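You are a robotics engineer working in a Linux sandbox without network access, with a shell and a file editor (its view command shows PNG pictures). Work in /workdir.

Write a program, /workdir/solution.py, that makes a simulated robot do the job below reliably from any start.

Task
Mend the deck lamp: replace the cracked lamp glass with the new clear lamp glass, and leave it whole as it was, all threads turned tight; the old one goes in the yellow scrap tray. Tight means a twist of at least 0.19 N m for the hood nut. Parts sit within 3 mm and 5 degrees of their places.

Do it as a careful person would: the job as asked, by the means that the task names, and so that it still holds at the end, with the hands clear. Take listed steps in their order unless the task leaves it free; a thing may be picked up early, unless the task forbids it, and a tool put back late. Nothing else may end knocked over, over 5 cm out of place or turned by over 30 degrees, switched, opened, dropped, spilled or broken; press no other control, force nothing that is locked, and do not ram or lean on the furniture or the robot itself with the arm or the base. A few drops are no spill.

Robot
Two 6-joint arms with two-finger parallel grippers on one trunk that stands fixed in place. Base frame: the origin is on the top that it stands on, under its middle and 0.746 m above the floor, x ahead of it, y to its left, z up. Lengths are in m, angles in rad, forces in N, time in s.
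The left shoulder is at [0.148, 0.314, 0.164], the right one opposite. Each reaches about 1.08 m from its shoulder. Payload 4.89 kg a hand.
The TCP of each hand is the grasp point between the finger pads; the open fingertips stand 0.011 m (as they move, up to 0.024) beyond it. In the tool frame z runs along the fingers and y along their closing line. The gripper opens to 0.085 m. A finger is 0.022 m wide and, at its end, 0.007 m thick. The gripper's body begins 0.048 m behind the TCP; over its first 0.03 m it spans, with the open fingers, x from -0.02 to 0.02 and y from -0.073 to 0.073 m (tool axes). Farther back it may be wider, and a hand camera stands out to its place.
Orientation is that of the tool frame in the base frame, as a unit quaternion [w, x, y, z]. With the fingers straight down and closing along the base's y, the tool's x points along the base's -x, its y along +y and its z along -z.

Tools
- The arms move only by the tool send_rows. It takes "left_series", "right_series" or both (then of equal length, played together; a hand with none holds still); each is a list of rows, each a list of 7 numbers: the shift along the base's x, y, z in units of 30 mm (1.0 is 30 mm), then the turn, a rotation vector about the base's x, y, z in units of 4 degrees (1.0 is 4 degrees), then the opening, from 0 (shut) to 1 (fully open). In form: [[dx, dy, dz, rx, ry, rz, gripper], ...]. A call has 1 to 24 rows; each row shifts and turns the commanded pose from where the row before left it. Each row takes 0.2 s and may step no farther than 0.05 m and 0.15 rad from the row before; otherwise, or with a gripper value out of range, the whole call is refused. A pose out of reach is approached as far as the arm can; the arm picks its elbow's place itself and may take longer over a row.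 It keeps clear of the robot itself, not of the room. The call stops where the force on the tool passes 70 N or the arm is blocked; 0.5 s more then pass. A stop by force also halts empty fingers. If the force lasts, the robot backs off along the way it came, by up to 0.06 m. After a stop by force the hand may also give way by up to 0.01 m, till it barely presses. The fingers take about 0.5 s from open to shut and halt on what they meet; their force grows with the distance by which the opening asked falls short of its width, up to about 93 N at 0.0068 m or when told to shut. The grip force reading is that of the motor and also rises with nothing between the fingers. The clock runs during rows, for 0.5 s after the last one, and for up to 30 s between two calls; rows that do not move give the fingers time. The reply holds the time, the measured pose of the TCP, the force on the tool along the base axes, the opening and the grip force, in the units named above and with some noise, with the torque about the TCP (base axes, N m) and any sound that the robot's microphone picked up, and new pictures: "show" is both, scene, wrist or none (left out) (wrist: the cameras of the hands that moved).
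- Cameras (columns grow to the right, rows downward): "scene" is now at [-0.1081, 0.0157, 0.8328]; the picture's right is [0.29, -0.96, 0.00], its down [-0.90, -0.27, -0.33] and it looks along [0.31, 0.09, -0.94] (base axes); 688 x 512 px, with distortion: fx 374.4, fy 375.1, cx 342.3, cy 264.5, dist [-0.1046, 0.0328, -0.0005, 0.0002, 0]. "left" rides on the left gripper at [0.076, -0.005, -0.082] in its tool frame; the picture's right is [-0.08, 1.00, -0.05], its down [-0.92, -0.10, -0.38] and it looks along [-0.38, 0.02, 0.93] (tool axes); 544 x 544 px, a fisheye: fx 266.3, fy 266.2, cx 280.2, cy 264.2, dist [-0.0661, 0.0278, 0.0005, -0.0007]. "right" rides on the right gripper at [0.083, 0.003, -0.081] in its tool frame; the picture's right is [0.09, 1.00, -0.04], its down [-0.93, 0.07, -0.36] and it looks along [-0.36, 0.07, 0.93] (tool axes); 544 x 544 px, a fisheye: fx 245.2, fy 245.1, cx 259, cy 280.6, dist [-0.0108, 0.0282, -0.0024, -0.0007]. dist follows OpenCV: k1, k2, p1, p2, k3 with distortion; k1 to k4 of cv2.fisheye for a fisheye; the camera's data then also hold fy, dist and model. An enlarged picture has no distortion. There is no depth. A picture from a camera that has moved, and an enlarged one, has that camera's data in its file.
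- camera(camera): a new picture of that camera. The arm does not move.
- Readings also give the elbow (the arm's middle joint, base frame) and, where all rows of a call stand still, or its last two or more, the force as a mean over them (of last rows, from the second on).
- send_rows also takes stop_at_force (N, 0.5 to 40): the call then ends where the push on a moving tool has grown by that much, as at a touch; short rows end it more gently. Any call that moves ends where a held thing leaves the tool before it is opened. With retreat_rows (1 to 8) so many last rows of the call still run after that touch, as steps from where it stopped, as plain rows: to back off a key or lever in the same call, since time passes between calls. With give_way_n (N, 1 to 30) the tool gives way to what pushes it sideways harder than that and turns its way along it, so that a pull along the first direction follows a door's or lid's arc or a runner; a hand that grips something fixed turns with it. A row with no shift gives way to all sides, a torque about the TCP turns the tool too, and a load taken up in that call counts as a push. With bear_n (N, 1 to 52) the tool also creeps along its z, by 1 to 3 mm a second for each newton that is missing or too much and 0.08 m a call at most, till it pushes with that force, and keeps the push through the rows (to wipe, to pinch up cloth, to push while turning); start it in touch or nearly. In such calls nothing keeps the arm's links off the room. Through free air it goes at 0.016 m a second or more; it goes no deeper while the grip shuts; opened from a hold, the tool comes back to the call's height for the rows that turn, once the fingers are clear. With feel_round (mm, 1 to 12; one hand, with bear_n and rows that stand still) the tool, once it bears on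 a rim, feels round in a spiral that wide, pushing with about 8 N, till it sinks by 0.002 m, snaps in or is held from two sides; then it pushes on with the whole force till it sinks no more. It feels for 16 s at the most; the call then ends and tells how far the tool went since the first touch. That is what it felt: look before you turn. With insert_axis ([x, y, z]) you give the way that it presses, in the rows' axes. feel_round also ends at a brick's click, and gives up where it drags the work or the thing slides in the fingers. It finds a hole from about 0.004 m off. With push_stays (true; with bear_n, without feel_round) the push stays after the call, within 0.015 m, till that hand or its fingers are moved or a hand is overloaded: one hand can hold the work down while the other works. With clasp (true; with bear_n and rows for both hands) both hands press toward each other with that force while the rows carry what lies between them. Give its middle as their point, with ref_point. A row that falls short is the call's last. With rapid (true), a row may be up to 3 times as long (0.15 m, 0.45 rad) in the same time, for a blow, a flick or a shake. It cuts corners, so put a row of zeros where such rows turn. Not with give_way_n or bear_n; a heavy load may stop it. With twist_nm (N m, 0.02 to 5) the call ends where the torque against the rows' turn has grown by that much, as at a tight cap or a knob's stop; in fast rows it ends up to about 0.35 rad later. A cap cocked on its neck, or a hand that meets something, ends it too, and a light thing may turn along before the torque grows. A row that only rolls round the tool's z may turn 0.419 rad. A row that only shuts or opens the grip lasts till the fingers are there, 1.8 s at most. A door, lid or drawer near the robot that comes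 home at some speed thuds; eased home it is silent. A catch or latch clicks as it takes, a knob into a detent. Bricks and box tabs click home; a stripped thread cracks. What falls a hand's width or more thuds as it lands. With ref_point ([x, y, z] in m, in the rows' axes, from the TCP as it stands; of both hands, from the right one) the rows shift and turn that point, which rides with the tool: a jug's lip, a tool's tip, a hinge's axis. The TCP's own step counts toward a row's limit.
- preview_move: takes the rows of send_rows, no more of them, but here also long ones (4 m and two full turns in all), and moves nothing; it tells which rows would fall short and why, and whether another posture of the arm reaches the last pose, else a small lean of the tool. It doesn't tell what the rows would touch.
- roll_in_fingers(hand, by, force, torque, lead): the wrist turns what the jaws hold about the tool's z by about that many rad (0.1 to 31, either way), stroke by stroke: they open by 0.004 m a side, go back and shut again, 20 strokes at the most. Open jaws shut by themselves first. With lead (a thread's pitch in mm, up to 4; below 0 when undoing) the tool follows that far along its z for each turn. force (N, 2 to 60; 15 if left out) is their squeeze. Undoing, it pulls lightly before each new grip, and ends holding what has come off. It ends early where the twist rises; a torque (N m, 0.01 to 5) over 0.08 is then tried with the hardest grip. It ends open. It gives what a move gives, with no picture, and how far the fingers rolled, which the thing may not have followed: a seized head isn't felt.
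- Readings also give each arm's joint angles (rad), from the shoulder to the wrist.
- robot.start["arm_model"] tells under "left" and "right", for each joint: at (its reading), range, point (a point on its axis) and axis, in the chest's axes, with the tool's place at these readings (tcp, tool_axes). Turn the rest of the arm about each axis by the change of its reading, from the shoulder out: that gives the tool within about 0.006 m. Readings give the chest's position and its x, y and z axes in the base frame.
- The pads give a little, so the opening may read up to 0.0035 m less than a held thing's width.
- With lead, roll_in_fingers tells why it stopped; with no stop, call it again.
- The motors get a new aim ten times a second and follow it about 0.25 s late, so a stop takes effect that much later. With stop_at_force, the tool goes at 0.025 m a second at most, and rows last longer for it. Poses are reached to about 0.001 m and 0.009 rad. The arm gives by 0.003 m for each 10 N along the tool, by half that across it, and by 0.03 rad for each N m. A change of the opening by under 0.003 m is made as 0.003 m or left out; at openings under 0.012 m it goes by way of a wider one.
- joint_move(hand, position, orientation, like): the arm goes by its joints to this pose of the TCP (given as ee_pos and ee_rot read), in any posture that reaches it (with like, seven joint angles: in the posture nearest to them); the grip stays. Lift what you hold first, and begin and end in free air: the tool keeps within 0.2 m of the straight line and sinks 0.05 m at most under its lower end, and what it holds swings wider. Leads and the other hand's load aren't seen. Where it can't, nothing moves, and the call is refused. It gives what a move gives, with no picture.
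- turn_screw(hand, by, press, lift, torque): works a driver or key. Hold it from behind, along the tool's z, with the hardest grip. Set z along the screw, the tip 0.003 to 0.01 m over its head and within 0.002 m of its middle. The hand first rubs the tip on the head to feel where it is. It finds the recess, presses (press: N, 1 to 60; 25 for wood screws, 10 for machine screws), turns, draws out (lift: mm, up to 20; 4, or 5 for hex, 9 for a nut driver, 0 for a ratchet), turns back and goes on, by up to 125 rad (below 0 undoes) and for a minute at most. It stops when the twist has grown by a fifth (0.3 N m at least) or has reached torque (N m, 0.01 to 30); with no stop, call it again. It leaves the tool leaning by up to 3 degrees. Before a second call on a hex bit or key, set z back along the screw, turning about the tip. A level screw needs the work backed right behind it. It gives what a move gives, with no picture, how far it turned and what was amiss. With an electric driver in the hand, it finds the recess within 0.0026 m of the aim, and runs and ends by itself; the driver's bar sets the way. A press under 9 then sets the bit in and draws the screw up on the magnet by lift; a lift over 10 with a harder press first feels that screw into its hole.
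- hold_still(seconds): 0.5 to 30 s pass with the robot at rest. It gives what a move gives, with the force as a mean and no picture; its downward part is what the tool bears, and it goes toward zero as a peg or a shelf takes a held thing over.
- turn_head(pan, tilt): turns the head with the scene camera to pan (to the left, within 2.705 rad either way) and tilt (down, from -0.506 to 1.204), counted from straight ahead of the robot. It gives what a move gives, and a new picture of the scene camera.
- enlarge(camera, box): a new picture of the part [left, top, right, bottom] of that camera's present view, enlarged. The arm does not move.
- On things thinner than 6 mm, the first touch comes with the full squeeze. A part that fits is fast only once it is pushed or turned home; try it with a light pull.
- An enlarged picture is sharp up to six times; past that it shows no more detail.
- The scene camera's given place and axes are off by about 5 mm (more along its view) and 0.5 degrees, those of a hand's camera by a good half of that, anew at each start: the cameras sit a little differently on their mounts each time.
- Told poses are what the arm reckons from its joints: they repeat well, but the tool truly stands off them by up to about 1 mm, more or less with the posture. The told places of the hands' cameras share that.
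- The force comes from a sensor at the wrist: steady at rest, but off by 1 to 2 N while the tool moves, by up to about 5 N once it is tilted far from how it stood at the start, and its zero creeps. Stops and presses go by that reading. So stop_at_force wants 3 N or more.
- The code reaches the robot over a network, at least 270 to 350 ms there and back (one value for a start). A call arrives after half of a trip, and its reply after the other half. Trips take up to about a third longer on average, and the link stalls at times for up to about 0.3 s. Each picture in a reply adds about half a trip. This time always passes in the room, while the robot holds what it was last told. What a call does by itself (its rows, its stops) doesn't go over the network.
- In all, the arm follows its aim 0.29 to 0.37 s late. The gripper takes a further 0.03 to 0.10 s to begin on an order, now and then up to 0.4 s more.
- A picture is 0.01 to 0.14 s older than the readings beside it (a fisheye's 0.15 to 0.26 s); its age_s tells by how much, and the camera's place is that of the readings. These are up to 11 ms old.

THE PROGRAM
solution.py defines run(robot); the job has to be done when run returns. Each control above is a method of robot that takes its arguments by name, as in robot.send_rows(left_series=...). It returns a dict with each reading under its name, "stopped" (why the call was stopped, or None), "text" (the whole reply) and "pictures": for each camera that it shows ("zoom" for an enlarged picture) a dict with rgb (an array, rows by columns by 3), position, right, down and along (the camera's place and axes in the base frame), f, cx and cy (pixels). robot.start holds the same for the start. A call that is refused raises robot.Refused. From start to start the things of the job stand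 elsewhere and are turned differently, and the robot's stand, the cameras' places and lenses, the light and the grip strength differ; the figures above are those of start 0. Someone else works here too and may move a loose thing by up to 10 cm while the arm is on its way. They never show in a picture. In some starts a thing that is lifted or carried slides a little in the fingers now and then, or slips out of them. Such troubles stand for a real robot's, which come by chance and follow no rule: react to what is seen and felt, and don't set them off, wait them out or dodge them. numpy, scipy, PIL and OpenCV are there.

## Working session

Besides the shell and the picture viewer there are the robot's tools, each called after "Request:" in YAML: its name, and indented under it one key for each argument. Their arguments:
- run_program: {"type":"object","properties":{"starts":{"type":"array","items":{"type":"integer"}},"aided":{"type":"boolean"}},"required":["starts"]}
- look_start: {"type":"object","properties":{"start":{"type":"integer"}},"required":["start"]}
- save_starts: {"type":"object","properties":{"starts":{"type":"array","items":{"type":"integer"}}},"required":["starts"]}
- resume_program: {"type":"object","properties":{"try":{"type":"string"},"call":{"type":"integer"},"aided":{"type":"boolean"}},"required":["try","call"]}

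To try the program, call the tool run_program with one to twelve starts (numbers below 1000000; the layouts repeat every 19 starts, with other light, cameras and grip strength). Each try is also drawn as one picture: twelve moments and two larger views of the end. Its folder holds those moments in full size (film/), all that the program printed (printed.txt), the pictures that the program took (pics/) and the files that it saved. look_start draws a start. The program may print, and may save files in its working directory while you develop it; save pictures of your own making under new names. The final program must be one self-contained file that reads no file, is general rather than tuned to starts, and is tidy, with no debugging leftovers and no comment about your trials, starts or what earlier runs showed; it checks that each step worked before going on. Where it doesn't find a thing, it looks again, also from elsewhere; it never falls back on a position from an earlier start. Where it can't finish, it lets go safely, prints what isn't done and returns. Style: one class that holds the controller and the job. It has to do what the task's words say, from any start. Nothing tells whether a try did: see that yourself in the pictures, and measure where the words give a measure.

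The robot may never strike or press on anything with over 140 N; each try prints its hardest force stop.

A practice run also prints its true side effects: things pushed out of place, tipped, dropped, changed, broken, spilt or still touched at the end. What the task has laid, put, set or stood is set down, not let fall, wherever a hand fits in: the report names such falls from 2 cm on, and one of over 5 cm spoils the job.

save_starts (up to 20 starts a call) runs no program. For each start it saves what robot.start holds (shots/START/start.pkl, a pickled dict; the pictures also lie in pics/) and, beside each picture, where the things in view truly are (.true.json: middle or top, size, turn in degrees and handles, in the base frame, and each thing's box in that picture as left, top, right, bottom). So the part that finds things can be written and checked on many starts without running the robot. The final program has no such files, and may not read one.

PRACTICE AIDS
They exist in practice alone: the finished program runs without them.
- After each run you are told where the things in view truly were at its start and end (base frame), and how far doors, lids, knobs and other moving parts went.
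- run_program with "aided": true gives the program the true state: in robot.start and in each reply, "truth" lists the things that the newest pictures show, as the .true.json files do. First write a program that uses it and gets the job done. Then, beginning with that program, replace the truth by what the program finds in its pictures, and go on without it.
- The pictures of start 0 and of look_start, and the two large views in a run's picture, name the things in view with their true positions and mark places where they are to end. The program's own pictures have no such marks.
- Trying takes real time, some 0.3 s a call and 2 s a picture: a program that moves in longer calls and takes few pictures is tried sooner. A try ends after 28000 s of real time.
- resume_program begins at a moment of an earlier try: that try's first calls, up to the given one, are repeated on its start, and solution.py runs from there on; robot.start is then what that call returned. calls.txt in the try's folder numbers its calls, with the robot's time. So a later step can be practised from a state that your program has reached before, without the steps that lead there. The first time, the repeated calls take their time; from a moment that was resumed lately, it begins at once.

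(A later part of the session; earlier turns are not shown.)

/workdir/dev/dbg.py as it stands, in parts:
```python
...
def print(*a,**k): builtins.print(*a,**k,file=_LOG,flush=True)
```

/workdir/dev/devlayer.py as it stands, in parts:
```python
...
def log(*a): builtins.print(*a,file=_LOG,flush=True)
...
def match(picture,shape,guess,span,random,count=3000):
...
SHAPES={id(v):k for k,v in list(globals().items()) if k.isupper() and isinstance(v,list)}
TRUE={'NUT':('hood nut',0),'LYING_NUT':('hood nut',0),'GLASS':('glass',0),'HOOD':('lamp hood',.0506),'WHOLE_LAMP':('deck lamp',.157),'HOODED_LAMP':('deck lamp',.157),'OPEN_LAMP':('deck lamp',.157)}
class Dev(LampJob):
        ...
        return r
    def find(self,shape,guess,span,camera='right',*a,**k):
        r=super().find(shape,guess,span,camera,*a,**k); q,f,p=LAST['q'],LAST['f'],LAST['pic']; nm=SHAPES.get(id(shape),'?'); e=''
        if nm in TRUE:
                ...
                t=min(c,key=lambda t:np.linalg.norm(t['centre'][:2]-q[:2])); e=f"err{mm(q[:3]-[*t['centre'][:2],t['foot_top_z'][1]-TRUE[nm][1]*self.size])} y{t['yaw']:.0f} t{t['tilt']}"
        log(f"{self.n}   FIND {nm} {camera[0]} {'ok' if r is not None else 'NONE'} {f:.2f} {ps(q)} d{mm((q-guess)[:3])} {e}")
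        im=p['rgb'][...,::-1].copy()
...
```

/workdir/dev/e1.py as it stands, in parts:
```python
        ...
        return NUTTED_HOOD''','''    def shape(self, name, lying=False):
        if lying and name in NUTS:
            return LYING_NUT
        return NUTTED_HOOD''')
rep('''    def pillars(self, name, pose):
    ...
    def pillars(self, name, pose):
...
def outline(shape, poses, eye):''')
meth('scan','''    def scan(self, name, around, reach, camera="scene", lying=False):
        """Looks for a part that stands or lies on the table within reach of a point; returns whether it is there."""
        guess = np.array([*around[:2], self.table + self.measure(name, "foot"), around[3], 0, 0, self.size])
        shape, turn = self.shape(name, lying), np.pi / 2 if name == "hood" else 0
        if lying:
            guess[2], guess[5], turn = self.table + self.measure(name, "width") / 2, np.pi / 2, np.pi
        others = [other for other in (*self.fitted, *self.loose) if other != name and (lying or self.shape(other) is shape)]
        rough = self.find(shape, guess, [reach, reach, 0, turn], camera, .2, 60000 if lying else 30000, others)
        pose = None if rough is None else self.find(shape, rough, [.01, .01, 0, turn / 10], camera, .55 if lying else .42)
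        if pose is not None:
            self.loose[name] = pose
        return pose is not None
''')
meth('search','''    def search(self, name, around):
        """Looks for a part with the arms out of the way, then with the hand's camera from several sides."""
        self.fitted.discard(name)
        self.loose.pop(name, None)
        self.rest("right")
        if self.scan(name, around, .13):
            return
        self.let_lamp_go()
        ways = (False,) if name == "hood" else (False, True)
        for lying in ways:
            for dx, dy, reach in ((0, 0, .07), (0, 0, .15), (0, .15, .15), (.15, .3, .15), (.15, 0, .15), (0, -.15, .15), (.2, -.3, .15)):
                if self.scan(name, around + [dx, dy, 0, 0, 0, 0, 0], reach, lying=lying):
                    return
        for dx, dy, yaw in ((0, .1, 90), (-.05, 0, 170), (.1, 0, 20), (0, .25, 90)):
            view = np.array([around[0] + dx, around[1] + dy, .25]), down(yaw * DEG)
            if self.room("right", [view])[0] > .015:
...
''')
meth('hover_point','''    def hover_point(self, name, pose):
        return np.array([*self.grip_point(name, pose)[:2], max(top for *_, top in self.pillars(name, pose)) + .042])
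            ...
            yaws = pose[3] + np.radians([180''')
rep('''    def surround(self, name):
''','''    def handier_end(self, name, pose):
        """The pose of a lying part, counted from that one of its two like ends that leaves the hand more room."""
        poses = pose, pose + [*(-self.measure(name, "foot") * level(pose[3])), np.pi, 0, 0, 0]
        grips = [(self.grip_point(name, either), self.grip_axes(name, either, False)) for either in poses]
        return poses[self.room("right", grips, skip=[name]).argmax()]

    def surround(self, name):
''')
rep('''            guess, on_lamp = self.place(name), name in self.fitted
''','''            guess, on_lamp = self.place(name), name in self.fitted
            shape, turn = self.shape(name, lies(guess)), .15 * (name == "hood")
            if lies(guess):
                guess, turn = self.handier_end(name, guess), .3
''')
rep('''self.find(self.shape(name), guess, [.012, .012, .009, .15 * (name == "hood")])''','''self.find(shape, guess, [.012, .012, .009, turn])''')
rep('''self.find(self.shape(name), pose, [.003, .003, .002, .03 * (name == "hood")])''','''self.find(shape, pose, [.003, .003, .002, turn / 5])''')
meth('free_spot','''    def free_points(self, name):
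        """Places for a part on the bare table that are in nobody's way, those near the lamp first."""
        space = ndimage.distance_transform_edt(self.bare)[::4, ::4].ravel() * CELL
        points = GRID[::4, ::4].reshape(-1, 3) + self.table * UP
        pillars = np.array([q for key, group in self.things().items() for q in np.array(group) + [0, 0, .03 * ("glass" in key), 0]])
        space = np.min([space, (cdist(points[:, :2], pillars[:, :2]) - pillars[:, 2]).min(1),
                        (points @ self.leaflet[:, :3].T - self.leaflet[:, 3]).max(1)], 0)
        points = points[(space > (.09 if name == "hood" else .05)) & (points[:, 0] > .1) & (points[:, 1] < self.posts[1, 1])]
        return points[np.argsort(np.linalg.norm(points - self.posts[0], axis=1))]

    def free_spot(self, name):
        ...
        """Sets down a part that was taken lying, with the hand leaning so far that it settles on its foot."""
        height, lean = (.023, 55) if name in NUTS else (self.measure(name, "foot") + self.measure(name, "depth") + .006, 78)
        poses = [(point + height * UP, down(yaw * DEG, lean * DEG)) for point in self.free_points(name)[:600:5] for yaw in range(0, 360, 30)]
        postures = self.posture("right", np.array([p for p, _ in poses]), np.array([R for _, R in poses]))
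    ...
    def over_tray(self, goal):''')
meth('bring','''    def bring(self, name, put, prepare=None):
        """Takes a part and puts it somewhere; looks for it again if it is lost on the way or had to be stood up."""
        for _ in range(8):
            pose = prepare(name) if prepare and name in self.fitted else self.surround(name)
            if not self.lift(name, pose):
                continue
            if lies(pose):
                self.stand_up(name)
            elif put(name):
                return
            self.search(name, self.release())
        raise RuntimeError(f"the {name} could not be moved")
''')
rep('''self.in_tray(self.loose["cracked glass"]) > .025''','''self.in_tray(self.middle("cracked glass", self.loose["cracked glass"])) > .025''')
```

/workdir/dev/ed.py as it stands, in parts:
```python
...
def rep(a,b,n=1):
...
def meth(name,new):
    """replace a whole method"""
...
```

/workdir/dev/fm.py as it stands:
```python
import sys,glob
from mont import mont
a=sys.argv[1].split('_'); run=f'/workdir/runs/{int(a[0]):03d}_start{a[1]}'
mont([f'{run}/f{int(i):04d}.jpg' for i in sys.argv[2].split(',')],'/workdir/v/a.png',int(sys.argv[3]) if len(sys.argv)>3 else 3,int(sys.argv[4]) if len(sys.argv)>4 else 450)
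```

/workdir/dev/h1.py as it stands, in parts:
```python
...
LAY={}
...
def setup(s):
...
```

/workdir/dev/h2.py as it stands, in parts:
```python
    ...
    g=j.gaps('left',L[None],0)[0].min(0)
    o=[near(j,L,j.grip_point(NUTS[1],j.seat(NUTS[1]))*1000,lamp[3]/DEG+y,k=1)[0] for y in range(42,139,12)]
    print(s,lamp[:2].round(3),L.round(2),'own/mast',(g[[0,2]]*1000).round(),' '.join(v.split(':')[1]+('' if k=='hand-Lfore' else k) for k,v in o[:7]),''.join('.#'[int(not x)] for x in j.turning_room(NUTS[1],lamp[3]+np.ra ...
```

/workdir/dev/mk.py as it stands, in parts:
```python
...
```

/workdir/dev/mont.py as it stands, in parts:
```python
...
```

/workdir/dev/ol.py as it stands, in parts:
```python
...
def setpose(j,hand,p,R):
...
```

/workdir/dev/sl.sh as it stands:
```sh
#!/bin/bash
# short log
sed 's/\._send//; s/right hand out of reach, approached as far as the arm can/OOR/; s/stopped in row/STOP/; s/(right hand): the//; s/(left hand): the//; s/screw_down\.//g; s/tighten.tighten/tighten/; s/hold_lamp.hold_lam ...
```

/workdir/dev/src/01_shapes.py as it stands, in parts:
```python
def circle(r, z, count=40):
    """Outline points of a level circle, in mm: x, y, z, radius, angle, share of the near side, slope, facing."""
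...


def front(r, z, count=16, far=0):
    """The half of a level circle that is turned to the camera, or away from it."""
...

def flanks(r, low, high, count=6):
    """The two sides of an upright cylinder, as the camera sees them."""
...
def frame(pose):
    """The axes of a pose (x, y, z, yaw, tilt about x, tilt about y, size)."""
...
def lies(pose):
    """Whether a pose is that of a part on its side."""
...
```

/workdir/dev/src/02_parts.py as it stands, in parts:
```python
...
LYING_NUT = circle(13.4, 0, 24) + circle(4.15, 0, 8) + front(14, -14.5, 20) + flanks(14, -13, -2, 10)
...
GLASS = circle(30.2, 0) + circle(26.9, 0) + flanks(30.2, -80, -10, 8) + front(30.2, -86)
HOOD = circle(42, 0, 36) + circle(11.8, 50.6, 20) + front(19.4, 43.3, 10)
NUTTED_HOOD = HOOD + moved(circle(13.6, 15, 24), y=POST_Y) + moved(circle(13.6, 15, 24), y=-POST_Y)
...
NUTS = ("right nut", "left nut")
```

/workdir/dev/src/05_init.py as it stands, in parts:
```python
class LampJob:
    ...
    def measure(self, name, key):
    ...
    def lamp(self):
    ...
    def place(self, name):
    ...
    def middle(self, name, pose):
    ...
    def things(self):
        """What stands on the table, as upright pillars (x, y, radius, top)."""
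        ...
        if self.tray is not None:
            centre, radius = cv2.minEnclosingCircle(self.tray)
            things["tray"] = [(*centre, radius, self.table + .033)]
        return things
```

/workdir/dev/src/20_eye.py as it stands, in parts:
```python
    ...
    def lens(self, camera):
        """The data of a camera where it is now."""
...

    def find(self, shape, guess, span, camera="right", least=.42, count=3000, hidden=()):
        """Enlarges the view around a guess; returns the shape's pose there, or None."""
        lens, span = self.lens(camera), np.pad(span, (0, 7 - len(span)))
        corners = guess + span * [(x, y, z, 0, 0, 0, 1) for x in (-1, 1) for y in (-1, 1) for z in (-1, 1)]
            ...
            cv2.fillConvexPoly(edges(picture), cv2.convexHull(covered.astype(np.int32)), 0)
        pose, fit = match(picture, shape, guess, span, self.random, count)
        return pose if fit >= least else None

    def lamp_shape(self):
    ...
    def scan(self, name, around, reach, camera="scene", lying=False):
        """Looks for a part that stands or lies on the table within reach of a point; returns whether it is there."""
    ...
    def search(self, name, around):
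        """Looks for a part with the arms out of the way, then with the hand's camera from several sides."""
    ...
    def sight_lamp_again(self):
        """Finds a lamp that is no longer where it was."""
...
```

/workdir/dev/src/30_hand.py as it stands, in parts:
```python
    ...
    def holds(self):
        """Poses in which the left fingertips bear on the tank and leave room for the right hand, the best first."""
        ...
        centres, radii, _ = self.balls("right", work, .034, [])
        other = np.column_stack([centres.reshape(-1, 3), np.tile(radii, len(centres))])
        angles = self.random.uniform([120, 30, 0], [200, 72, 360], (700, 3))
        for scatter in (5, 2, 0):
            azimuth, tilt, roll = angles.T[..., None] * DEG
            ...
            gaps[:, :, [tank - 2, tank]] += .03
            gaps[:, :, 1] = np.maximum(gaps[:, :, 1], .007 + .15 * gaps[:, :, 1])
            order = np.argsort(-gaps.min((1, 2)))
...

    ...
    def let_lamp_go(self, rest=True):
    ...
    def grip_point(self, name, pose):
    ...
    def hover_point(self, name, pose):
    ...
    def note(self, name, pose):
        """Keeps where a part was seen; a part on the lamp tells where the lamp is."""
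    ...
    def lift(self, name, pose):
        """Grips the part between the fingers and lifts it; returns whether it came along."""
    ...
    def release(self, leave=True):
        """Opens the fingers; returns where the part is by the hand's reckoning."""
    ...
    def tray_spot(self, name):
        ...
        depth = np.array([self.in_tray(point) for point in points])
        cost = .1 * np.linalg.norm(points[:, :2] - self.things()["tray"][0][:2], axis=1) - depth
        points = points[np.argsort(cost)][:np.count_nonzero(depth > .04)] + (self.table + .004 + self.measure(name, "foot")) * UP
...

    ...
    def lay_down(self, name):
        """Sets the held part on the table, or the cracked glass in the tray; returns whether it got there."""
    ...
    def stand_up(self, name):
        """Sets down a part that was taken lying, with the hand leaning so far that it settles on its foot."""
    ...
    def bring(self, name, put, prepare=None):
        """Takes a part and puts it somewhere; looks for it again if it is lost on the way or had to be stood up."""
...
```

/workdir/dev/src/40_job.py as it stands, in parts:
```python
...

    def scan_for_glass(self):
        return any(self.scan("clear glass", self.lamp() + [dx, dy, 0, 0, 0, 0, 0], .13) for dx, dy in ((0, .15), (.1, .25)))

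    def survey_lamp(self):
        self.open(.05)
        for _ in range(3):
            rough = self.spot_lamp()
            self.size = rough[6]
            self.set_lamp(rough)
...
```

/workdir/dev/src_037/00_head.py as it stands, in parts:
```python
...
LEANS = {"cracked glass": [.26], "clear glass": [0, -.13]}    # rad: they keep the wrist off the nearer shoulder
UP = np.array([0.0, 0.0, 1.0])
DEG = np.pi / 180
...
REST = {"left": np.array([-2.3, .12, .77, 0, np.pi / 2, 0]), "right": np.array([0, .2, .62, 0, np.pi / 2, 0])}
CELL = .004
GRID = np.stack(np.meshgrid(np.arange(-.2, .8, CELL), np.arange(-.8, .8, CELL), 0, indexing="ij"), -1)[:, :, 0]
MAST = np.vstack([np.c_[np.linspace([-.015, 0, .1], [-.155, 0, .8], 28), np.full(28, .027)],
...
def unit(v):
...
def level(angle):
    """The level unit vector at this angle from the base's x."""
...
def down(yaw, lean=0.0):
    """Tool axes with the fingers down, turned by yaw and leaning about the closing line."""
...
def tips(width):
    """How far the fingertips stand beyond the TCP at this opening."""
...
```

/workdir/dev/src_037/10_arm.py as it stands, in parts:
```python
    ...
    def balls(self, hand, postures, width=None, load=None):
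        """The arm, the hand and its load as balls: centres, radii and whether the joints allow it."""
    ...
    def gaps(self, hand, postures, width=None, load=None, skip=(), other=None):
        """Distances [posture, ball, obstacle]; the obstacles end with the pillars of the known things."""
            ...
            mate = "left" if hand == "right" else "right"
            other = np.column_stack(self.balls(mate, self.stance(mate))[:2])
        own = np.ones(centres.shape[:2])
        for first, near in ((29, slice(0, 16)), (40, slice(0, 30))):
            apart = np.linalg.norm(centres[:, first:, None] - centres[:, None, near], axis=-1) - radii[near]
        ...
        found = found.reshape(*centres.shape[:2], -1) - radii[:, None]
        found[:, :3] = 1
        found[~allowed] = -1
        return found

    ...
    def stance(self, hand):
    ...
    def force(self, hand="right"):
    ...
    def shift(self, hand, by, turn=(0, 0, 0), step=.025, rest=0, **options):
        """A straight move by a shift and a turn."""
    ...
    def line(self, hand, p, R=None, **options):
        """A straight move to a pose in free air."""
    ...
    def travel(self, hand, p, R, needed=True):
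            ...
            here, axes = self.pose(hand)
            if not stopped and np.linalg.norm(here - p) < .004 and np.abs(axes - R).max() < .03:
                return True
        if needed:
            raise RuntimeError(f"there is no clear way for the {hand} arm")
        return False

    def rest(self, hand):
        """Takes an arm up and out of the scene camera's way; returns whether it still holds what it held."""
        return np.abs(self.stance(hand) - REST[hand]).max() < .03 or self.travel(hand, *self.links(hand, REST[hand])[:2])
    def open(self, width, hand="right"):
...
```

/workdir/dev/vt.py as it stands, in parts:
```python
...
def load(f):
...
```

```bash
cd /workdir/dev && cat > e2.py <<'E'
from ed import *
rep('''            other = np.column_stack(self.balls(mate, self.stance(mate))[:2])
''','''            other = np.column_stack(self.balls(mate, self.stance(mate))[:2])
            other[WRIST_HOUSING, 3] += GUARD
''')
rep('''        found[:, :3] = 1
''','''        found[:, WRIST_HOUSING, 1] -= GUARD
        found[:, :3] = 1
''')
rep('''CELL = .004
''','''WRIST_HOUSING, GUARD = slice(25, 29), .011    # the robot keeps the other arm this much farther from these balls of an arm
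CELL = .004
''')
rep('.007 + .15 * gaps[:, :, 1]','.0085 + .15 * gaps[:, :, 1]')
rep('''            if not stopped and np.linalg.norm(here - p) < .004 and np.abs(axes - R).max() < .03:
                return True
''','''            if not stopped and np.linalg.norm(here - p) < .004 and np.abs(axes - R).max() < .03:
                return True
            if np.linalg.norm(self.force(hand)) > 12:
                self.shift(hand, .015 * unit(self.force(hand)), step=.005)
                break
            if hand == "right" and "other arm" in self.now["text"]:
                self.let_lamp_go()
''')
rep('''            centre, radius = cv2.minEnclosingCircle(self.tray)
            things["tray"] = [(*centre, radius, self.table + .033)]
''','''            corners = cv2.boxPoints(cv2.minAreaRect(self.tray * 1000)) / 1000
            rim = np.linspace(corners, np.roll(corners, 1, 0), 6, endpoint=False).reshape(-1, 2)
            things["tray"] = [(x, y, .004, self.table + .033) for x, y in rim]
''')
rep('self.things()["tray"][0][:2]','cv2.minEnclosingCircle(self.tray)[0]')
# finding
rep('''    def find(self, shape, guess, span, camera="right", least=.42, count=3000, hidden=()):
        """Enlarges the view around a guess; returns the shape's pose there, or None."""
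''','''    def look(self, shape, guess, span, camera="right", count=3000, hidden=()):
        """Enlarges the view around a guess; returns the shape's best pose there and how well it fits."""
''')
rep('''        pose, fit = match(picture, shape, guess, span, self.random, count)
        return pose if fit >= least else None
''','''        return match(picture, shape, guess, span, self.random, count)

    def find(self, shape, guess, span, camera="right", least=.42, count=3000):
        """The shape's pose within a span of the guess, or None if it is not there."""
        pose, fit = self.look(shape, guess, span, camera, count)
        return pose if fit >= least else None
''')
meth('scan','''    def scan(self, name, around, reach, camera="scene", lying=False):
        """The likeliest pose of a part that stands or lies on the table within reach of a point, and how well it fits."""
        guess = np.array([*around[:2], self.table + self.measure(name, "foot"), around[3], 0, 0, self.size])
        shape, turn = self.shape(name, lying), np.pi / 2 if name == "hood" else 0
        if lying:
            guess[2], guess[5], turn = self.table + self.measure(name, "width") / 2, np.pi / 2, np.pi
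        others = [other for other in (*self.fitted, *self.loose) if other != name and (lying or self.shape(other) is shape)]
        rough, _ = self.look(shape, guess, [reach, reach, 0, turn], camera, 60000 if lying else 30000, others)
        return self.look(shape, rough, [.01, .01, 0, turn / 10], camera)

    def scans(self, name, around):
        """Yields ever wider scans for a part: from the head, then with the hand's camera from several sides."""
        ways = (False,) if name == "hood" else (False, True)
        self.rest("right")
        yield [self.scan(name, around, .13)], .6
        self.let_lamp_go()
        yield [self.scan(name, around, reach, lying=lying) for lying in ways for reach in (.07, .15)], .6
        aside = [around + [dx, dy, 0, 0, 0, 0, 0] for dx, dy in ((0, .15), (.15, .3), (.15, 0), (0, -.15), (.2, -.3))]
        yield [self.scan(name, point, .15, lying=lying) for lying in ways for point in aside], .55
        for dx, dy, yaw in ((0, .1, 90), (-.05, 0, 170), (.1, 0, 20), (0, .25, 90), (.08, .12, 150)):
            view = np.array([around[0] + dx, around[1] + dy, .25]), down(yaw * DEG)
            if self.room("right", [view])[0] > .015 and self.travel("right", *view, needed=False):
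                below = [*self.lens("right")["position"], around[3]]
                yield [self.scan(name, below, .15, "right", lying) for lying in ways], .55
        yield [], .42
''')
meth('search','''    def search(self, name, around):
        """Looks for a part till the best fit at a place where the hand can get is good enough."""
        self.fitted.discard(name)
        self.loose.pop(name, None)
        best, best_fit = None, 0.0
        for found, enough in self.scans(name, around):
            for pose, fit in found:
                fit -= .08 * lies(pose)
                if fit > best_fit and self.grips(name, pose, False)[1].max() > -.03:
                    best, best_fit = pose, fit
            if best_fit >= enough:
                self.loose[name] = best
                return
        raise RuntimeError(f"the {name} is not to be seen")
''')
meth('scan_for_glass','''    def scan_for_glass(self):
        """Notes where the clear glass stands, if the scene camera shows it."""
        for dx, dy in ((0, .15), (.1, .25)):
            pose, fit = self.scan("clear glass", self.lamp() + [dx, dy, 0, 0, 0, 0, 0], .13)
            if fit >= .42:
                self.loose["clear glass"] = pose
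                return
''')
# grips
meth('grip_point','''    def grip_point(self, name, pose, R=down(0)):
        """Where the TCP is when a hand with these axes takes a part."""
        depth = self.measure(name, "depth")
        along, inside = (depth, .008) if lies(pose) else (depth / 2, -depth / 2)
        contact = pose[:3] + along * frame(pose)[:, 2] + .006 * abs(R[2, 0]) * UP
        return contact - (tips(self.measure(name, "width")) - inside) * R[:, 2]
''')
meth('hover_point','''    def hover_point(self, name, pose, R=down(0)):
        p = self.grip_point(name, pose, R)
        return p - (max(top for *_, top in self.pillars(name, pose)) + .042 - p[2]) * R[:, 2]
''')
meth('handier_end','')
meth('grip_axes','''    def grips(self, name, pose, on_lamp):
        """The hand's axes for taking or putting a part at this pose, the handiest first, and the room that each leaves."""
        leans = LEANS.get(name, [0]) + ([] if on_lamp else [-.2, -.35])
        if lies(pose):
            yaws, leans = pose[3] + np.radians([180, 0]), [0, -.2, -.35]
        elif name == "hood":
            yaws = pose[3] + np.radians([180, 165, 150, 135, 120, 90, 45, 0])
        elif on_lamp:
            yaws = self.lamp()[3] + np.radians([90, 100, 80, 110, 70, 120, 60])
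        else:
            yaws = np.radians(sorted(range(-90, 270, 15), key=lambda yaw: abs(yaw - 95)))
        choices = [down(yaw, lean) for lean in leans for yaw in yaws]
        poses = [(point(name, self.facing(name, pose, R), R), R) for R in choices for point in (self.grip_point, self.hover_point)]
        skip = (name, "posts", *self.fitted) if on_lamp else (name,)
        return choices, self.room("right", poses, width=self.measure(name, "width") + .014, load=[], skip=skip).reshape(-1, 2).min(1)

    def grip_axes(self, name, pose, on_lamp, tried=()):
        """The handiest grip that leaves room enough, unlike those tried."""
        choices, room = self.grips(name, pose, on_lamp)
        if room.max() < -.008:
            raise RuntimeError(f"the hand has no room at the {name}")
        drawbacks = [.01 * sum(np.abs(R - old).max() < .1 for old in tried) + .04 * abs(R[2, 0] - choices[0][2, 0]) for R in choices]
        return choices[(np.where(room < -.008, -1, np.minimum(room, .018)) - drawbacks + 1e-6 * np.arange(len(room))[::-1]).argmax()]

    def facing(self, name, pose, R):
        """A lying part has two like ends: its pose is counted from the one on the side of the hand's camera."""
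        if lies(pose) and R[:, 0] @ level(pose[3]) < 0:
            return pose + [*(-self.measure(name, "foot") * level(pose[3])), np.pi, 0, 0, 0]
        return pose
''')
meth('surround','''    def surround(self, name):
        """Finds a part from above and lowers the open fingers around it; returns its pose."""
        self.open(self.measure(name, "width") + .014)
        tried = []
        for _ in range(6):
            on_lamp = name in self.fitted
            R = self.grip_axes(name, self.place(name), on_lamp, tried)
            guess = self.facing(name, self.place(name), R)
            shape, turn = self.shape(name, lies(guess)), .3 if lies(guess) else .15 * (name == "hood")
            self.travel("right", self.hover_point(name, guess, R), R)
            pose = self.find(shape, guess, [.012, .012, .009, turn])
            if pose is None:
                self.sight_lamp_again() if on_lamp else self.search(name, guess)
                continue
            self.note(name, pose)
            R = R if lies(pose) else self.grip_axes(name, pose, on_lamp, tried)
            p, above = self.grip_point(name, pose, R), self.hover_point(name, pose, R)
            self.travel("right", above + .008 * R[:, 2], R)
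            if not self.line("right", p, R, step=.005, stop_at_force=5) and np.linalg.norm(self.pose()[0] - p) < .003:
                seen = self.find(shape, pose, [.003, .003, .002, turn / 5])
                if seen is not None:
                    return seen
            else:
                tried.append(R)
            self.line("right", above)
        raise RuntimeError(f"the fingers do not get around the {name}")
''')
rep('''        height, lean = (.023, 55) if name in NUTS else (self.measure(name, "foot") + self.measure(name, "depth") + .006, 78)
        poses = [(point + height * UP, down(yaw * DEG, lean * DEG))''','''        height, lean = (.024, .96) if name in NUTS else (self.measure(name, "foot") + self.measure(name, "depth") + .008, 1.36)
        lean = min(lean, np.pi / 2 + np.arcsin(self.pose()[1][2, 0]))
        poses = [(point + height * UP, down(yaw * DEG, lean))''')
meth('bring','''    def bring(self, name, put, prepare=None):
        """Takes a part and puts it somewhere; looks for it again if it is lost on the way or has to be taken anew."""
        for _ in range(8):
            pose = prepare(name) if prepare and name in self.fitted else self.surround(name)
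            if not self.lift(name, pose):
                continue
            if lies(pose):
                self.stand_up(name)
            elif put != self.lay_down and self.pose()[1][2, 0] < -.17:
                self.lay_down(name)
            elif put(name):
                return
            if self.held:
                self.search(name, self.release())
        raise RuntimeError(f"the {name} could not be moved")
''')
rep('''    def find(self,shape,guess,span,camera='right',*a,**k):
        r=super().find(shape,guess,span,camera,*a,**k);''','''    def grip_axes(self,name,pose,on_lamp,tried=()):
        c,room=self.grips(name,pose,on_lamp)
        if room.max()<-.008: log('  NOGRIP',name,room.max())
        R=super().grip_axes(name,pose,on_lamp,tried); i=np.abs(np.array(c)-R).max((1,2)).argmin()
        if room[i]<.012 or abs(R[2,0]-c[0][2,0])>.05: log(f'  GRIP {name} room {room[i]*1000:.0f} lean {R[2,0]:.2f}')
        return R
    def look(self,shape,guess,span,camera='right',*a,**k):
        r=super().look(shape,guess,span,camera,*a,**k);''')
rep("{'ok' if r is not None else 'NONE'}","{'ok' if f>=.42 else 'NONE'}")
E
python3 e2.py && python3 h2.py | cut -c1-200 | sed 's/[a-z0-9]*-L[a-z0-9]*//g' && cat > h4.py <<'E'
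from h1 import *
for s in LAY:
    j=setup(s); o=[]
    for held in (0,1):
        if held: p,R=j.holds()[0]; setpose(j,'left',p,R); j.width['left']=0
        for n in (*NUTS,'hood','cracked glass') if held else ('clear glass',):
            if n not in j.fitted and n not in j.loose: continue
            c,room=j.grips(n,j.place(n),n in j.fitted)
            try: R=j.grip_axes(n,j.place(n),n in j.fitted)
            except RuntimeError: o.append(f'{n} NONE {room.max()*1000:.0f}'); continue
            i=np.abs(np.array(c)-R).max((1,2)).argmin(); o.append(f'{n[:5]} {room[i]*1000:.0f} y{np.arctan2(-R[1,0],-R[0,0])/DEG:.0f} l{R[2,0]:.2f}')
    print(s,' | '.join(o))
E
python3 h4.py
```

```text
0 [0.023 0.153] [-2.18  0.33  0.05  0.96  2.54  1.53] own/mast [16. 71.]        #################
1 [0.164 0.126] [-1.7   0.17  0.02 -0.08  2.59 -2.79] own/mast [15. 31.] 34 29 27 28 32 39  .................
2 [0.137 0.129] [-1.83  0.16  0.01  0.02  2.67  1.85] own/mast [ 9. 50.] 26 22 21 23 29 36 45 .................
3 [0.137 0.054] [-1.62  0.18  0.03 -0.39  2.33  0.22] own/mast [24. 20.]        .................
4 [0.145 0.147] [-1.79  0.16  0.04  0.08  2.59  1.66] own/mast [ 9. 57.] 16 11 10 12 16 24 33 .#######.........
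5 [0.142 0.046] [-1.59  0.17 -0.01 -0.54  2.33 -2.92] own/mast [18. 15.]        .................
6 [0.134 0.138] [-1.84  0.16  0.02  0.05  2.62 -2.66] own/mast [ 9. 45.] 15 12 12 16 22 30 32 .#####...........
7 [0.138 0.04 ] [-1.55  0.17  0.   -0.54  2.25  0.11] own/mast [18. 14.]        .................
8 [0.139 0.039] [-1.57  0.17  0.01 -0.53  2.27  0.02] own/mast [19. 20.]        .................
10 [0.151 0.033] [-1.51  0.16 -0.01 -0.62  2.25 -0.09] own/mast [16. 16.]        .................
11 [0.15  0.027] [-1.51  0.16 -0.01 -0.65  2.22 -0.12] own/mast [15. 17.]        .................
12 [0.136 0.151] [-1.82  0.16  0.02  0.12  2.63  1.75] own/mast [ 9. 61.] 9 6 5 9 15 23 30 ########.........
13 [0.14  0.142] [-1.82  0.17  0.03  0.12  2.62  1.84] own/mast [ 9. 53.] 18 13 11 12 17 24 32 ..#####..........
14 [0.14  0.143] [-1.83  0.16  0.    0.09  2.68  1.92] own/mast [ 8. 57.] 18 15 14 17 23 31 38 .................
15 [0.108 0.149] [-1.95  0.16  0.03  0.15  2.64  1.76] own/mast [ 8. 74.] 7 3 4 8 14 22 27 #########........
16 [0.091 0.142] [-1.98  0.28  0.05  0.79  2.62  1.67] own/mast [ 8. 50.] 6 21  22 18 17 19 ##...............
17 [0.156 0.121] [-1.75  0.16  0.   -0.08  2.64 -2.73] own/mast [14. 31.] 31 27 26 28 33 40 49 .................
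18 [0.142 0.121] [-1.8   0.17  0.01 -0.03  2.63  1.79] own/mast [11. 43.] 27 23 23 25 31 39 46 .................
0 clear 12 y45 l0.00 | right 11 y97 l0.00 | left  -3 y87 l0.00 | hood 13 y127 l0.00 | crack 22 y67 l0.26
1 clear 18 y120 l-0.13 | right 66 y84 l0.00 | left  21 y84 l0.00 | hood 69 y174 l0.00 | crack 19 y104 l0.26
2 clear 63 y90 l0.00 | right 65 y86 l0.00 | left  23 y96 l0.00 | hood 62 y176 l0.00 | crack 24 y86 l0.26
3 clear 23 y135 l0.00 | right 49 y89 l0.00 | left  18 y109 l0.00 | hood 52 y179 l0.00 | crack 18 y89 l0.26
4 clear 25 y120 l0.00 | right 71 y89 l0.00 | left  19 y109 l0.00 | hood 57 y179 l0.00 | crack 26 y89 l0.26
5 clear 33 y90 l0.00 | right 44 y86 l0.00 | left  21 y86 l0.00 | hood 59 y176 l0.00 | crack 19 y66 l0.26
6 clear 14 y120 l0.00 | right 71 y91 l0.00 | left  24 y111 l0.00 | hood 57 y-179 l0.00 | crack 20 y91 l0.26
7 clear 52 y90 l0.00 | right 39 y86 l0.00 | left  20 y116 l0.00 | hood 48 y176 l0.00 | crack 21 y106 l0.26
8 clear 31 y75 l0.00 | right 47 y85 l0.00 | left  20 y115 l0.00 | hood 51 y175 l0.00 | crack 20 y85 l0.26
10 clear 36 y90 l0.00 | right 52 y84 l0.00 | left  21 y114 l0.00 | hood 49 y174 l0.00 | crack 19 y84 l0.26
11 clear 30 y90 l0.00 | right 57 y87 l0.00 | left  21 y117 l0.00 | hood 54 y177 l0.00 | crack 25 y87 l0.26
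12 clear 7 y135 l0.00 | right 60 y91 l0.00 | left  18 y111 l0.00 | hood 48 y-179 l0.00 | crack 21 y91 l0.26
13 clear 26 y120 l0.00 | right 70 y88 l0.00 | left  18 y108 l0.00 | hood 57 y178 l0.00 | crack 25 y88 l0.26
14 clear 19 y90 l-0.13 | right 61 y90 l0.00 | left  25 y110 l0.00 | hood 54 y180 l0.00 | crack 22 y90 l0.26
15 clear 23 y120 l0.00 | right 63 y88 l0.00 | left  18 y108 l0.00 | hood 48 y178 l0.00 | crack 22 y88 l0.26
16 clear 26 y105 l0.00 | right 35 y90 l0.00 | left  12 y60 l0.00 | hood 19 y180 l0.00 | crack 24 y60 l0.26
17 clear 34 y90 l0.00 | right 70 y86 l0.00 | left  22 y86 l0.00 | hood 71 y176 l0.00 | crack 21 y86 l0.26
18 clear 28 y90 l0.00 | right 68 y86 l0.00 | left  20 y86 l0.00 | hood 67 y176 l0.00 | crack 26 y86 l0.26
```

```bash
cd /workdir/dev && cat > e3.py <<'E'
from ed import *
rep('''            other[WRIST_HOUSING, 3] += GUARD
''','')
rep('''        found[:, WRIST_HOUSING, 1] -= GUARD
''','''        found[:, KNUCKLES, 1] -= GUARD * (hand == "right")
''')
rep('''WRIST_HOUSING, GUARD = slice(25, 29), .011    # the robot keeps the other arm this much farther from these balls of an arm
''','''KNUCKLES, GUARD = slice(45, 47), .011    # the robot keeps the left arm this much farther from these balls of the right hand
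''')
rep('''        other = np.column_stack([centres.reshape(-1, 3)''','''        radii[KNUCKLES] += GUARD
        other = np.column_stack([centres.reshape(-1, 3)''')
E
python3 e3.py && python3 h2.py | cut -c1-200 | sed 's/[a-z0-9]*-L[a-z0-9]*//g' | grep -E "#|^0" ; python3 h4.py | grep -E "^(0|7|10|16) "; ls ../runs/039_start63/*.b64 | tail -3; grep -A22 "INJECT ('clear" ../runs/039_start63/log.txt | bash sl.sh | cut -c1-130 | grep -v "^ L" | sed -n '1,3p;8,12p'; grep "90.0\]" ../runs/039_start63/log.txt | grep GLASS | bash sl.sh | cut -c1-130 | head -5
```

```text
0 [0.023 0.153] [-2.17  0.34  0.05  1.    2.52 -2.42] own/mast [ 9. 29.] - - - - - - - #################
4 [0.145 0.147] [-1.79  0.16  0.04  0.08  2.59  1.66] own/mast [ 9. 57.] 16 11 10 12 16 24 33 .#######.........
6 [0.134 0.138] [-1.84  0.16  0.02  0.05  2.62 -2.66] own/mast [ 9. 45.] 15 12 12 16 22 30 32 .#####...........
12 [0.136 0.151] [-1.79  0.3   0.05  0.84  2.6   1.6 ] own/mast [11. 28.] 1 14    28 27 #................
13 [0.14  0.142] [-1.82  0.17  0.03  0.13  2.63  1.84] own/mast [ 9. 53.] 19 14 12 13 17 24 33 ...####..........
14 [0.14  0.143] [-1.79  0.16  0.02  0.03  2.6  -2.64] own/mast [ 9. 43.] 11 8 8 12 18 27 32 #######..........
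15 [0.108 0.149] [-1.91  0.28  0.05  0.8   2.61  1.6 ] own/mast [10. 49.] 3 17   25 22 22 #................
0 clear 11 y45 l0.00 | right 11 y97 l0.00 | left  -5 y97 l0.00 | hood 18 y-173 l0.00 | crack 18 y77 l0.26
7 clear 52 y90 l0.00 | right 39 y86 l0.00 | left  20 y116 l0.00 | hood 48 y176 l0.00 | crack 14 y116 l0.26
10 clear 36 y90 l0.00 | right 52 y84 l0.00 | left  21 y114 l0.00 | hood 49 y174 l0.00 | crack 19 y104 l0.26
16 clear 22 y105 l0.00 | right 29 y90 l0.00 | left  24 y60 l0.00 | hood 27 y180 l0.00 | crack 19 y80 l0.26
../runs/039_start63/state_0393_s9.b64
../runs/039_start63/state_0403_puton.b64
../runs/039_start63/state_0434_fail.b64
 INJECT ('clear glass', 'put_on') 6
404 [770] put_on.carry.travel r p[78.5 222.1 154.2] y112.0 F[ 1.6 0. -0.3] T0.05 w68.8 g0 
405 [771] release.open r p[78.6 222.4 154.3] y112.1 F[ 1.6 0.2 -0.3] T0.06 w68.8 g0 
410 FIND GLASS s NONE 0.17 [101.1 243.8 83.1] d[21.4 22.3 0.0] err[11.1 -6.2 14.1] y-61 t90
411 FIND GLASS s ok 0.56 [129.2 131.3 83.1] d[49.5 -90.2 0.0] err[39.2 -118.7 14.1] y-61 t90
412 FIND GLASS s NONE 0.41 [128.4 131.3 83.1] d[-0.8 0.0 0.0] err[38.4 -118.7 14.1] y-61 t90
413 FIND GLASS s ok 0.22 [100.4 243.2 83.1] d[20.7 -128.4 0.0] err[10.4 -6.8 14.1] y-61 t90
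414 FIND GLASS s NONE 0.16 [99.3 246.4 83.1] d[-1.1 3.2 0.0] err[9.3 -3.6 14.1] y-61 t90
422 FIND GLASS s ok 0.41 [95.8 221.4 27.3] a[-60.0 0.0 90.0] s0.999 d[16.1 -0.2 0.0] err[5.8 -28.6 -41.7] y-61 t90
423 FIND GLASS s NONE 0.42 [94.8 221.0 27.3] a[-59.0 0.0 90.0] s0.999 d[-1.0 -0.4 0.0] err[4.8 -29.0 -41.7] y-61 t90
424 FIND GLASS s ok 0.51 [72.6 182.6 27.3] a[-43.0 0.0 90.0] s0.999 d[-7.1 -39.0 0.0] err[-17.4 -67.4 -41.7] y-61 t90
425 FIND GLASS s NONE 0.41 [69.5 180.8 27.3] a[-44.6 0.0 90.0] s0.999 d[-3.1 -1.8 0.0] err[-20.5 -69.2 -41.7] y-61 t90
426 FIND GLASS s ok 0.65 [151.1 464.7 27.3] a[-208.8 0.0 90.0] s0.999 d[71.4 93.1 0.0] err[61.1 214.7 -41.7] y-61 t90
```

```bash
cd /workdir/dev && cat > e4.py <<'E'
from ed import *
rep('''        radii[KNUCKLES] += GUARD
''','')
rep('for scatter in (5, 2, 0):','for scatter in (6, 4, 2, 1, 0):')
E
python3 e4.py && python3 h2.py | cut -c1-200 | sed 's/[a-z]*[0-9]\?-L[a-z0-9]*//g' | grep -E "#|^0" ; python3 fm.py 039_63 423,412,426 3 420
```

```text
0 [0.023 0.153] [-2.19  0.32  0.05  0.95  2.56  0.44] own/mast [10. 80.] 3 3 3 3 3 3 3 .................
4 [0.145 0.147] [-1.8   0.16  0.03  0.09  2.6  -2.79] own/mast [12. 40.] 17 13 11 13 18 25 34 ..#####..........
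6 [0.134 0.138] [-1.84  0.17  0.03  0.09  2.61 -2.78] own/mast [11. 37.] 12 9 8 11 17 25 32 #######..........
12 [0.136 0.151] [-1.83  0.16  0.02  0.15  2.65  1.83] own/mast [10. 60.] 11 7 6 9 15 23 31 ########.........
13 [0.14  0.142] [-1.81  0.17  0.03  0.09  2.61 -2.74] own/mast [11. 37.] 17 13 11 13 17 25 33 ..#####..........
14 [0.14  0.143] [-1.8   0.16  0.01  0.06  2.63 -2.81] own/mast [ 9. 34.] 14 11 10 13 19 27 35 #######..........
15 [0.108 0.149] [-1.91  0.27  0.05  0.73  2.6   1.61] own/mast [10. 48.] 1 16 29 23 18 16 17 #................
16 [0.091 0.142] [-1.97  0.28  0.05  0.74  2.61 -2.84] own/mast [10. 13.] 4 20 25 18 14 13 15 ........####.....
```

View /workdir/v/a.png

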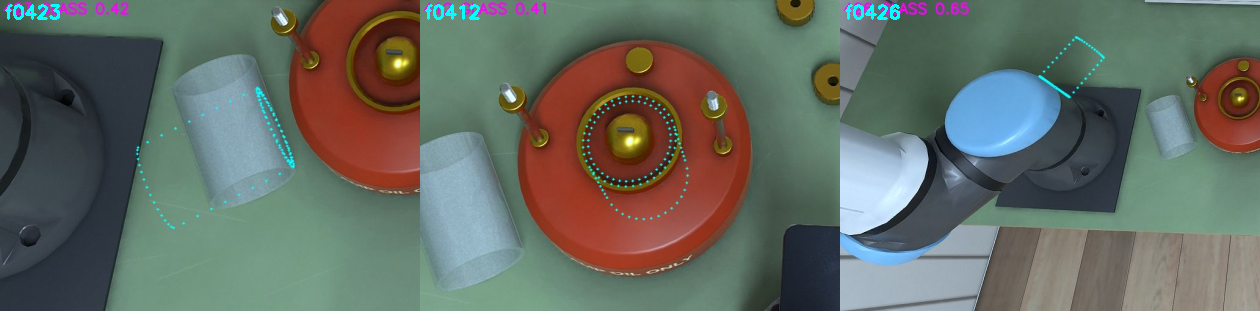

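```bash
cd /workdir/dev && cat > e5.py <<'E'
from ed import *
rep('''HOOD = circle(42, 0, 36)''','''LYING_GLASS = circle(30.2, 0, 24) + flanks(30.2, -82, -4, 20) + front(30.2, -86)
HOOD = circle(42, 0, 36)''')
rep('''        if lying and name in NUTS:
            return LYING_NUT
''','''        if lying:
            return LYING_NUT if name in NUTS else LYING_GLASS
''')
rep('''                if fit > best_fit and self.grips(name, pose, False)[1].max() > -.03:
''','''                beside = np.linalg.norm((self.middle(name, pose) - self.lamp()[:3])[:2]) > .08 * self.size
                if fit > best_fit and beside and self.grips(name, pose, False)[1].max() > -.03:
''')
rep("'GLASS':('glass',0),","'GLASS':('glass',0),'LYING_GLASS':('glass',0),")
E
python3 e5.py; cat > t63.py <<'E'
from ol import *
import json,time
def pic(f):
    d=json.load(open(f[:-3]+'json')); d={k:(np.array(v) if isinstance(v,list) else v) for k,v in d.items()}; d['rgb']=cv2.imread(f)[...,::-1].copy(); return d
fs=sorted(glob.glob('../runs/039_start63/pics/*zoom*.png'))[-12:]
for f in fs:
    p=pic(f); c=p['position']+p['along']*(.027-p['position'][2])/p['along'][2]; t=time.time()
    q,fit=match(p,LYING_GLASS,[*c,0,0,np.pi/2,1],[.15,.15,0,np.pi,0,0,0],np.random.default_rng(0),60000); print(f[-12:],c,q[:4],round(fit,2),round(time.time()-t,1))
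E
python3 t63.py
```

```text
471_zoom.png [0.3473 0.0243 0.027 ] [ 0.198   0.1232  0.027  -0.4089] 0.28 1.0
472_zoom.png [0.3473 0.0243 0.027 ] [ 0.232   0.1557  0.027  -0.8824] 0.17 1.1
473_zoom.png [0.3473 0.0243 0.027 ] [ 0.1973  0.1221  0.027  -0.4226] 0.33 1.0
474_zoom.png [0.3473 0.0243 0.027 ] [ 0.1986  0.1292  0.027  -0.2777] 0.13 1.1
475_zoom.png [0.3473 0.0243 0.027 ] [ 0.1981  0.123   0.027  -0.4225] 0.32 1.0
476_zoom.png [0.3473 0.0243 0.027 ] [ 0.3605  0.0038  0.027  -0.0135] 0.0 1.0
477_zoom.png [0.3473 0.0243 0.027 ] [ 0.2118  0.1523  0.027  -1.4271] 0.08 1.0
478_zoom.png [0.3473 0.0243 0.027 ] [ 0.3605  0.0038  0.027  -0.0135] 0.0 1.0
479_zoom.png [0.3473 0.0243 0.027 ] [ 0.4493  0.0815  0.027  -1.5464] 0.52 1.0
480_zoom.png [0.3473 0.0243 0.027 ] [ 0.3787  0.0749  0.027  -1.5282] 0.52 1.1
481_zoom.png [0.3473 0.0243 0.027 ] [ 0.2301 -0.1048  0.027   0.012 ] 0.38 1.1
482_zoom.png [0.3473 0.0243 0.027 ] [ 0.3605  0.0038  0.027  -0.0135] 0.0 1.1
```

```bash
cd /workdir/dev && sed -i 's/\[-12:\]/[-13:-8]/; s/c=p\[.position.\]+[^;]*;/c=np.array([.08,.22,.027]);/' t63.py && python3 t63.py
```

```text
/470_ [0.08  0.22  0.027] [0.23   0.0945 0.027  3.1338] 0.05 1.1
/471_ [0.08  0.22  0.027] [ 0.0603  0.2298  0.027  -2.6437] 0.72 1.1
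/472_ [0.08  0.22  0.027] [ 0.0602  0.2299  0.027  -2.6456] 0.7 1.1
/473_ [0.08  0.22  0.027] [ 0.0603  0.2298  0.027  -2.6393] 0.55 1.1
/474_ [0.08  0.22  0.027] [ 0.0602  0.2302  0.027  -2.6493] 0.72 1.1
```

```bash
cd /workdir/dev && python3 mk.py --extra xdrop.py
```

```text
1494 lines
```

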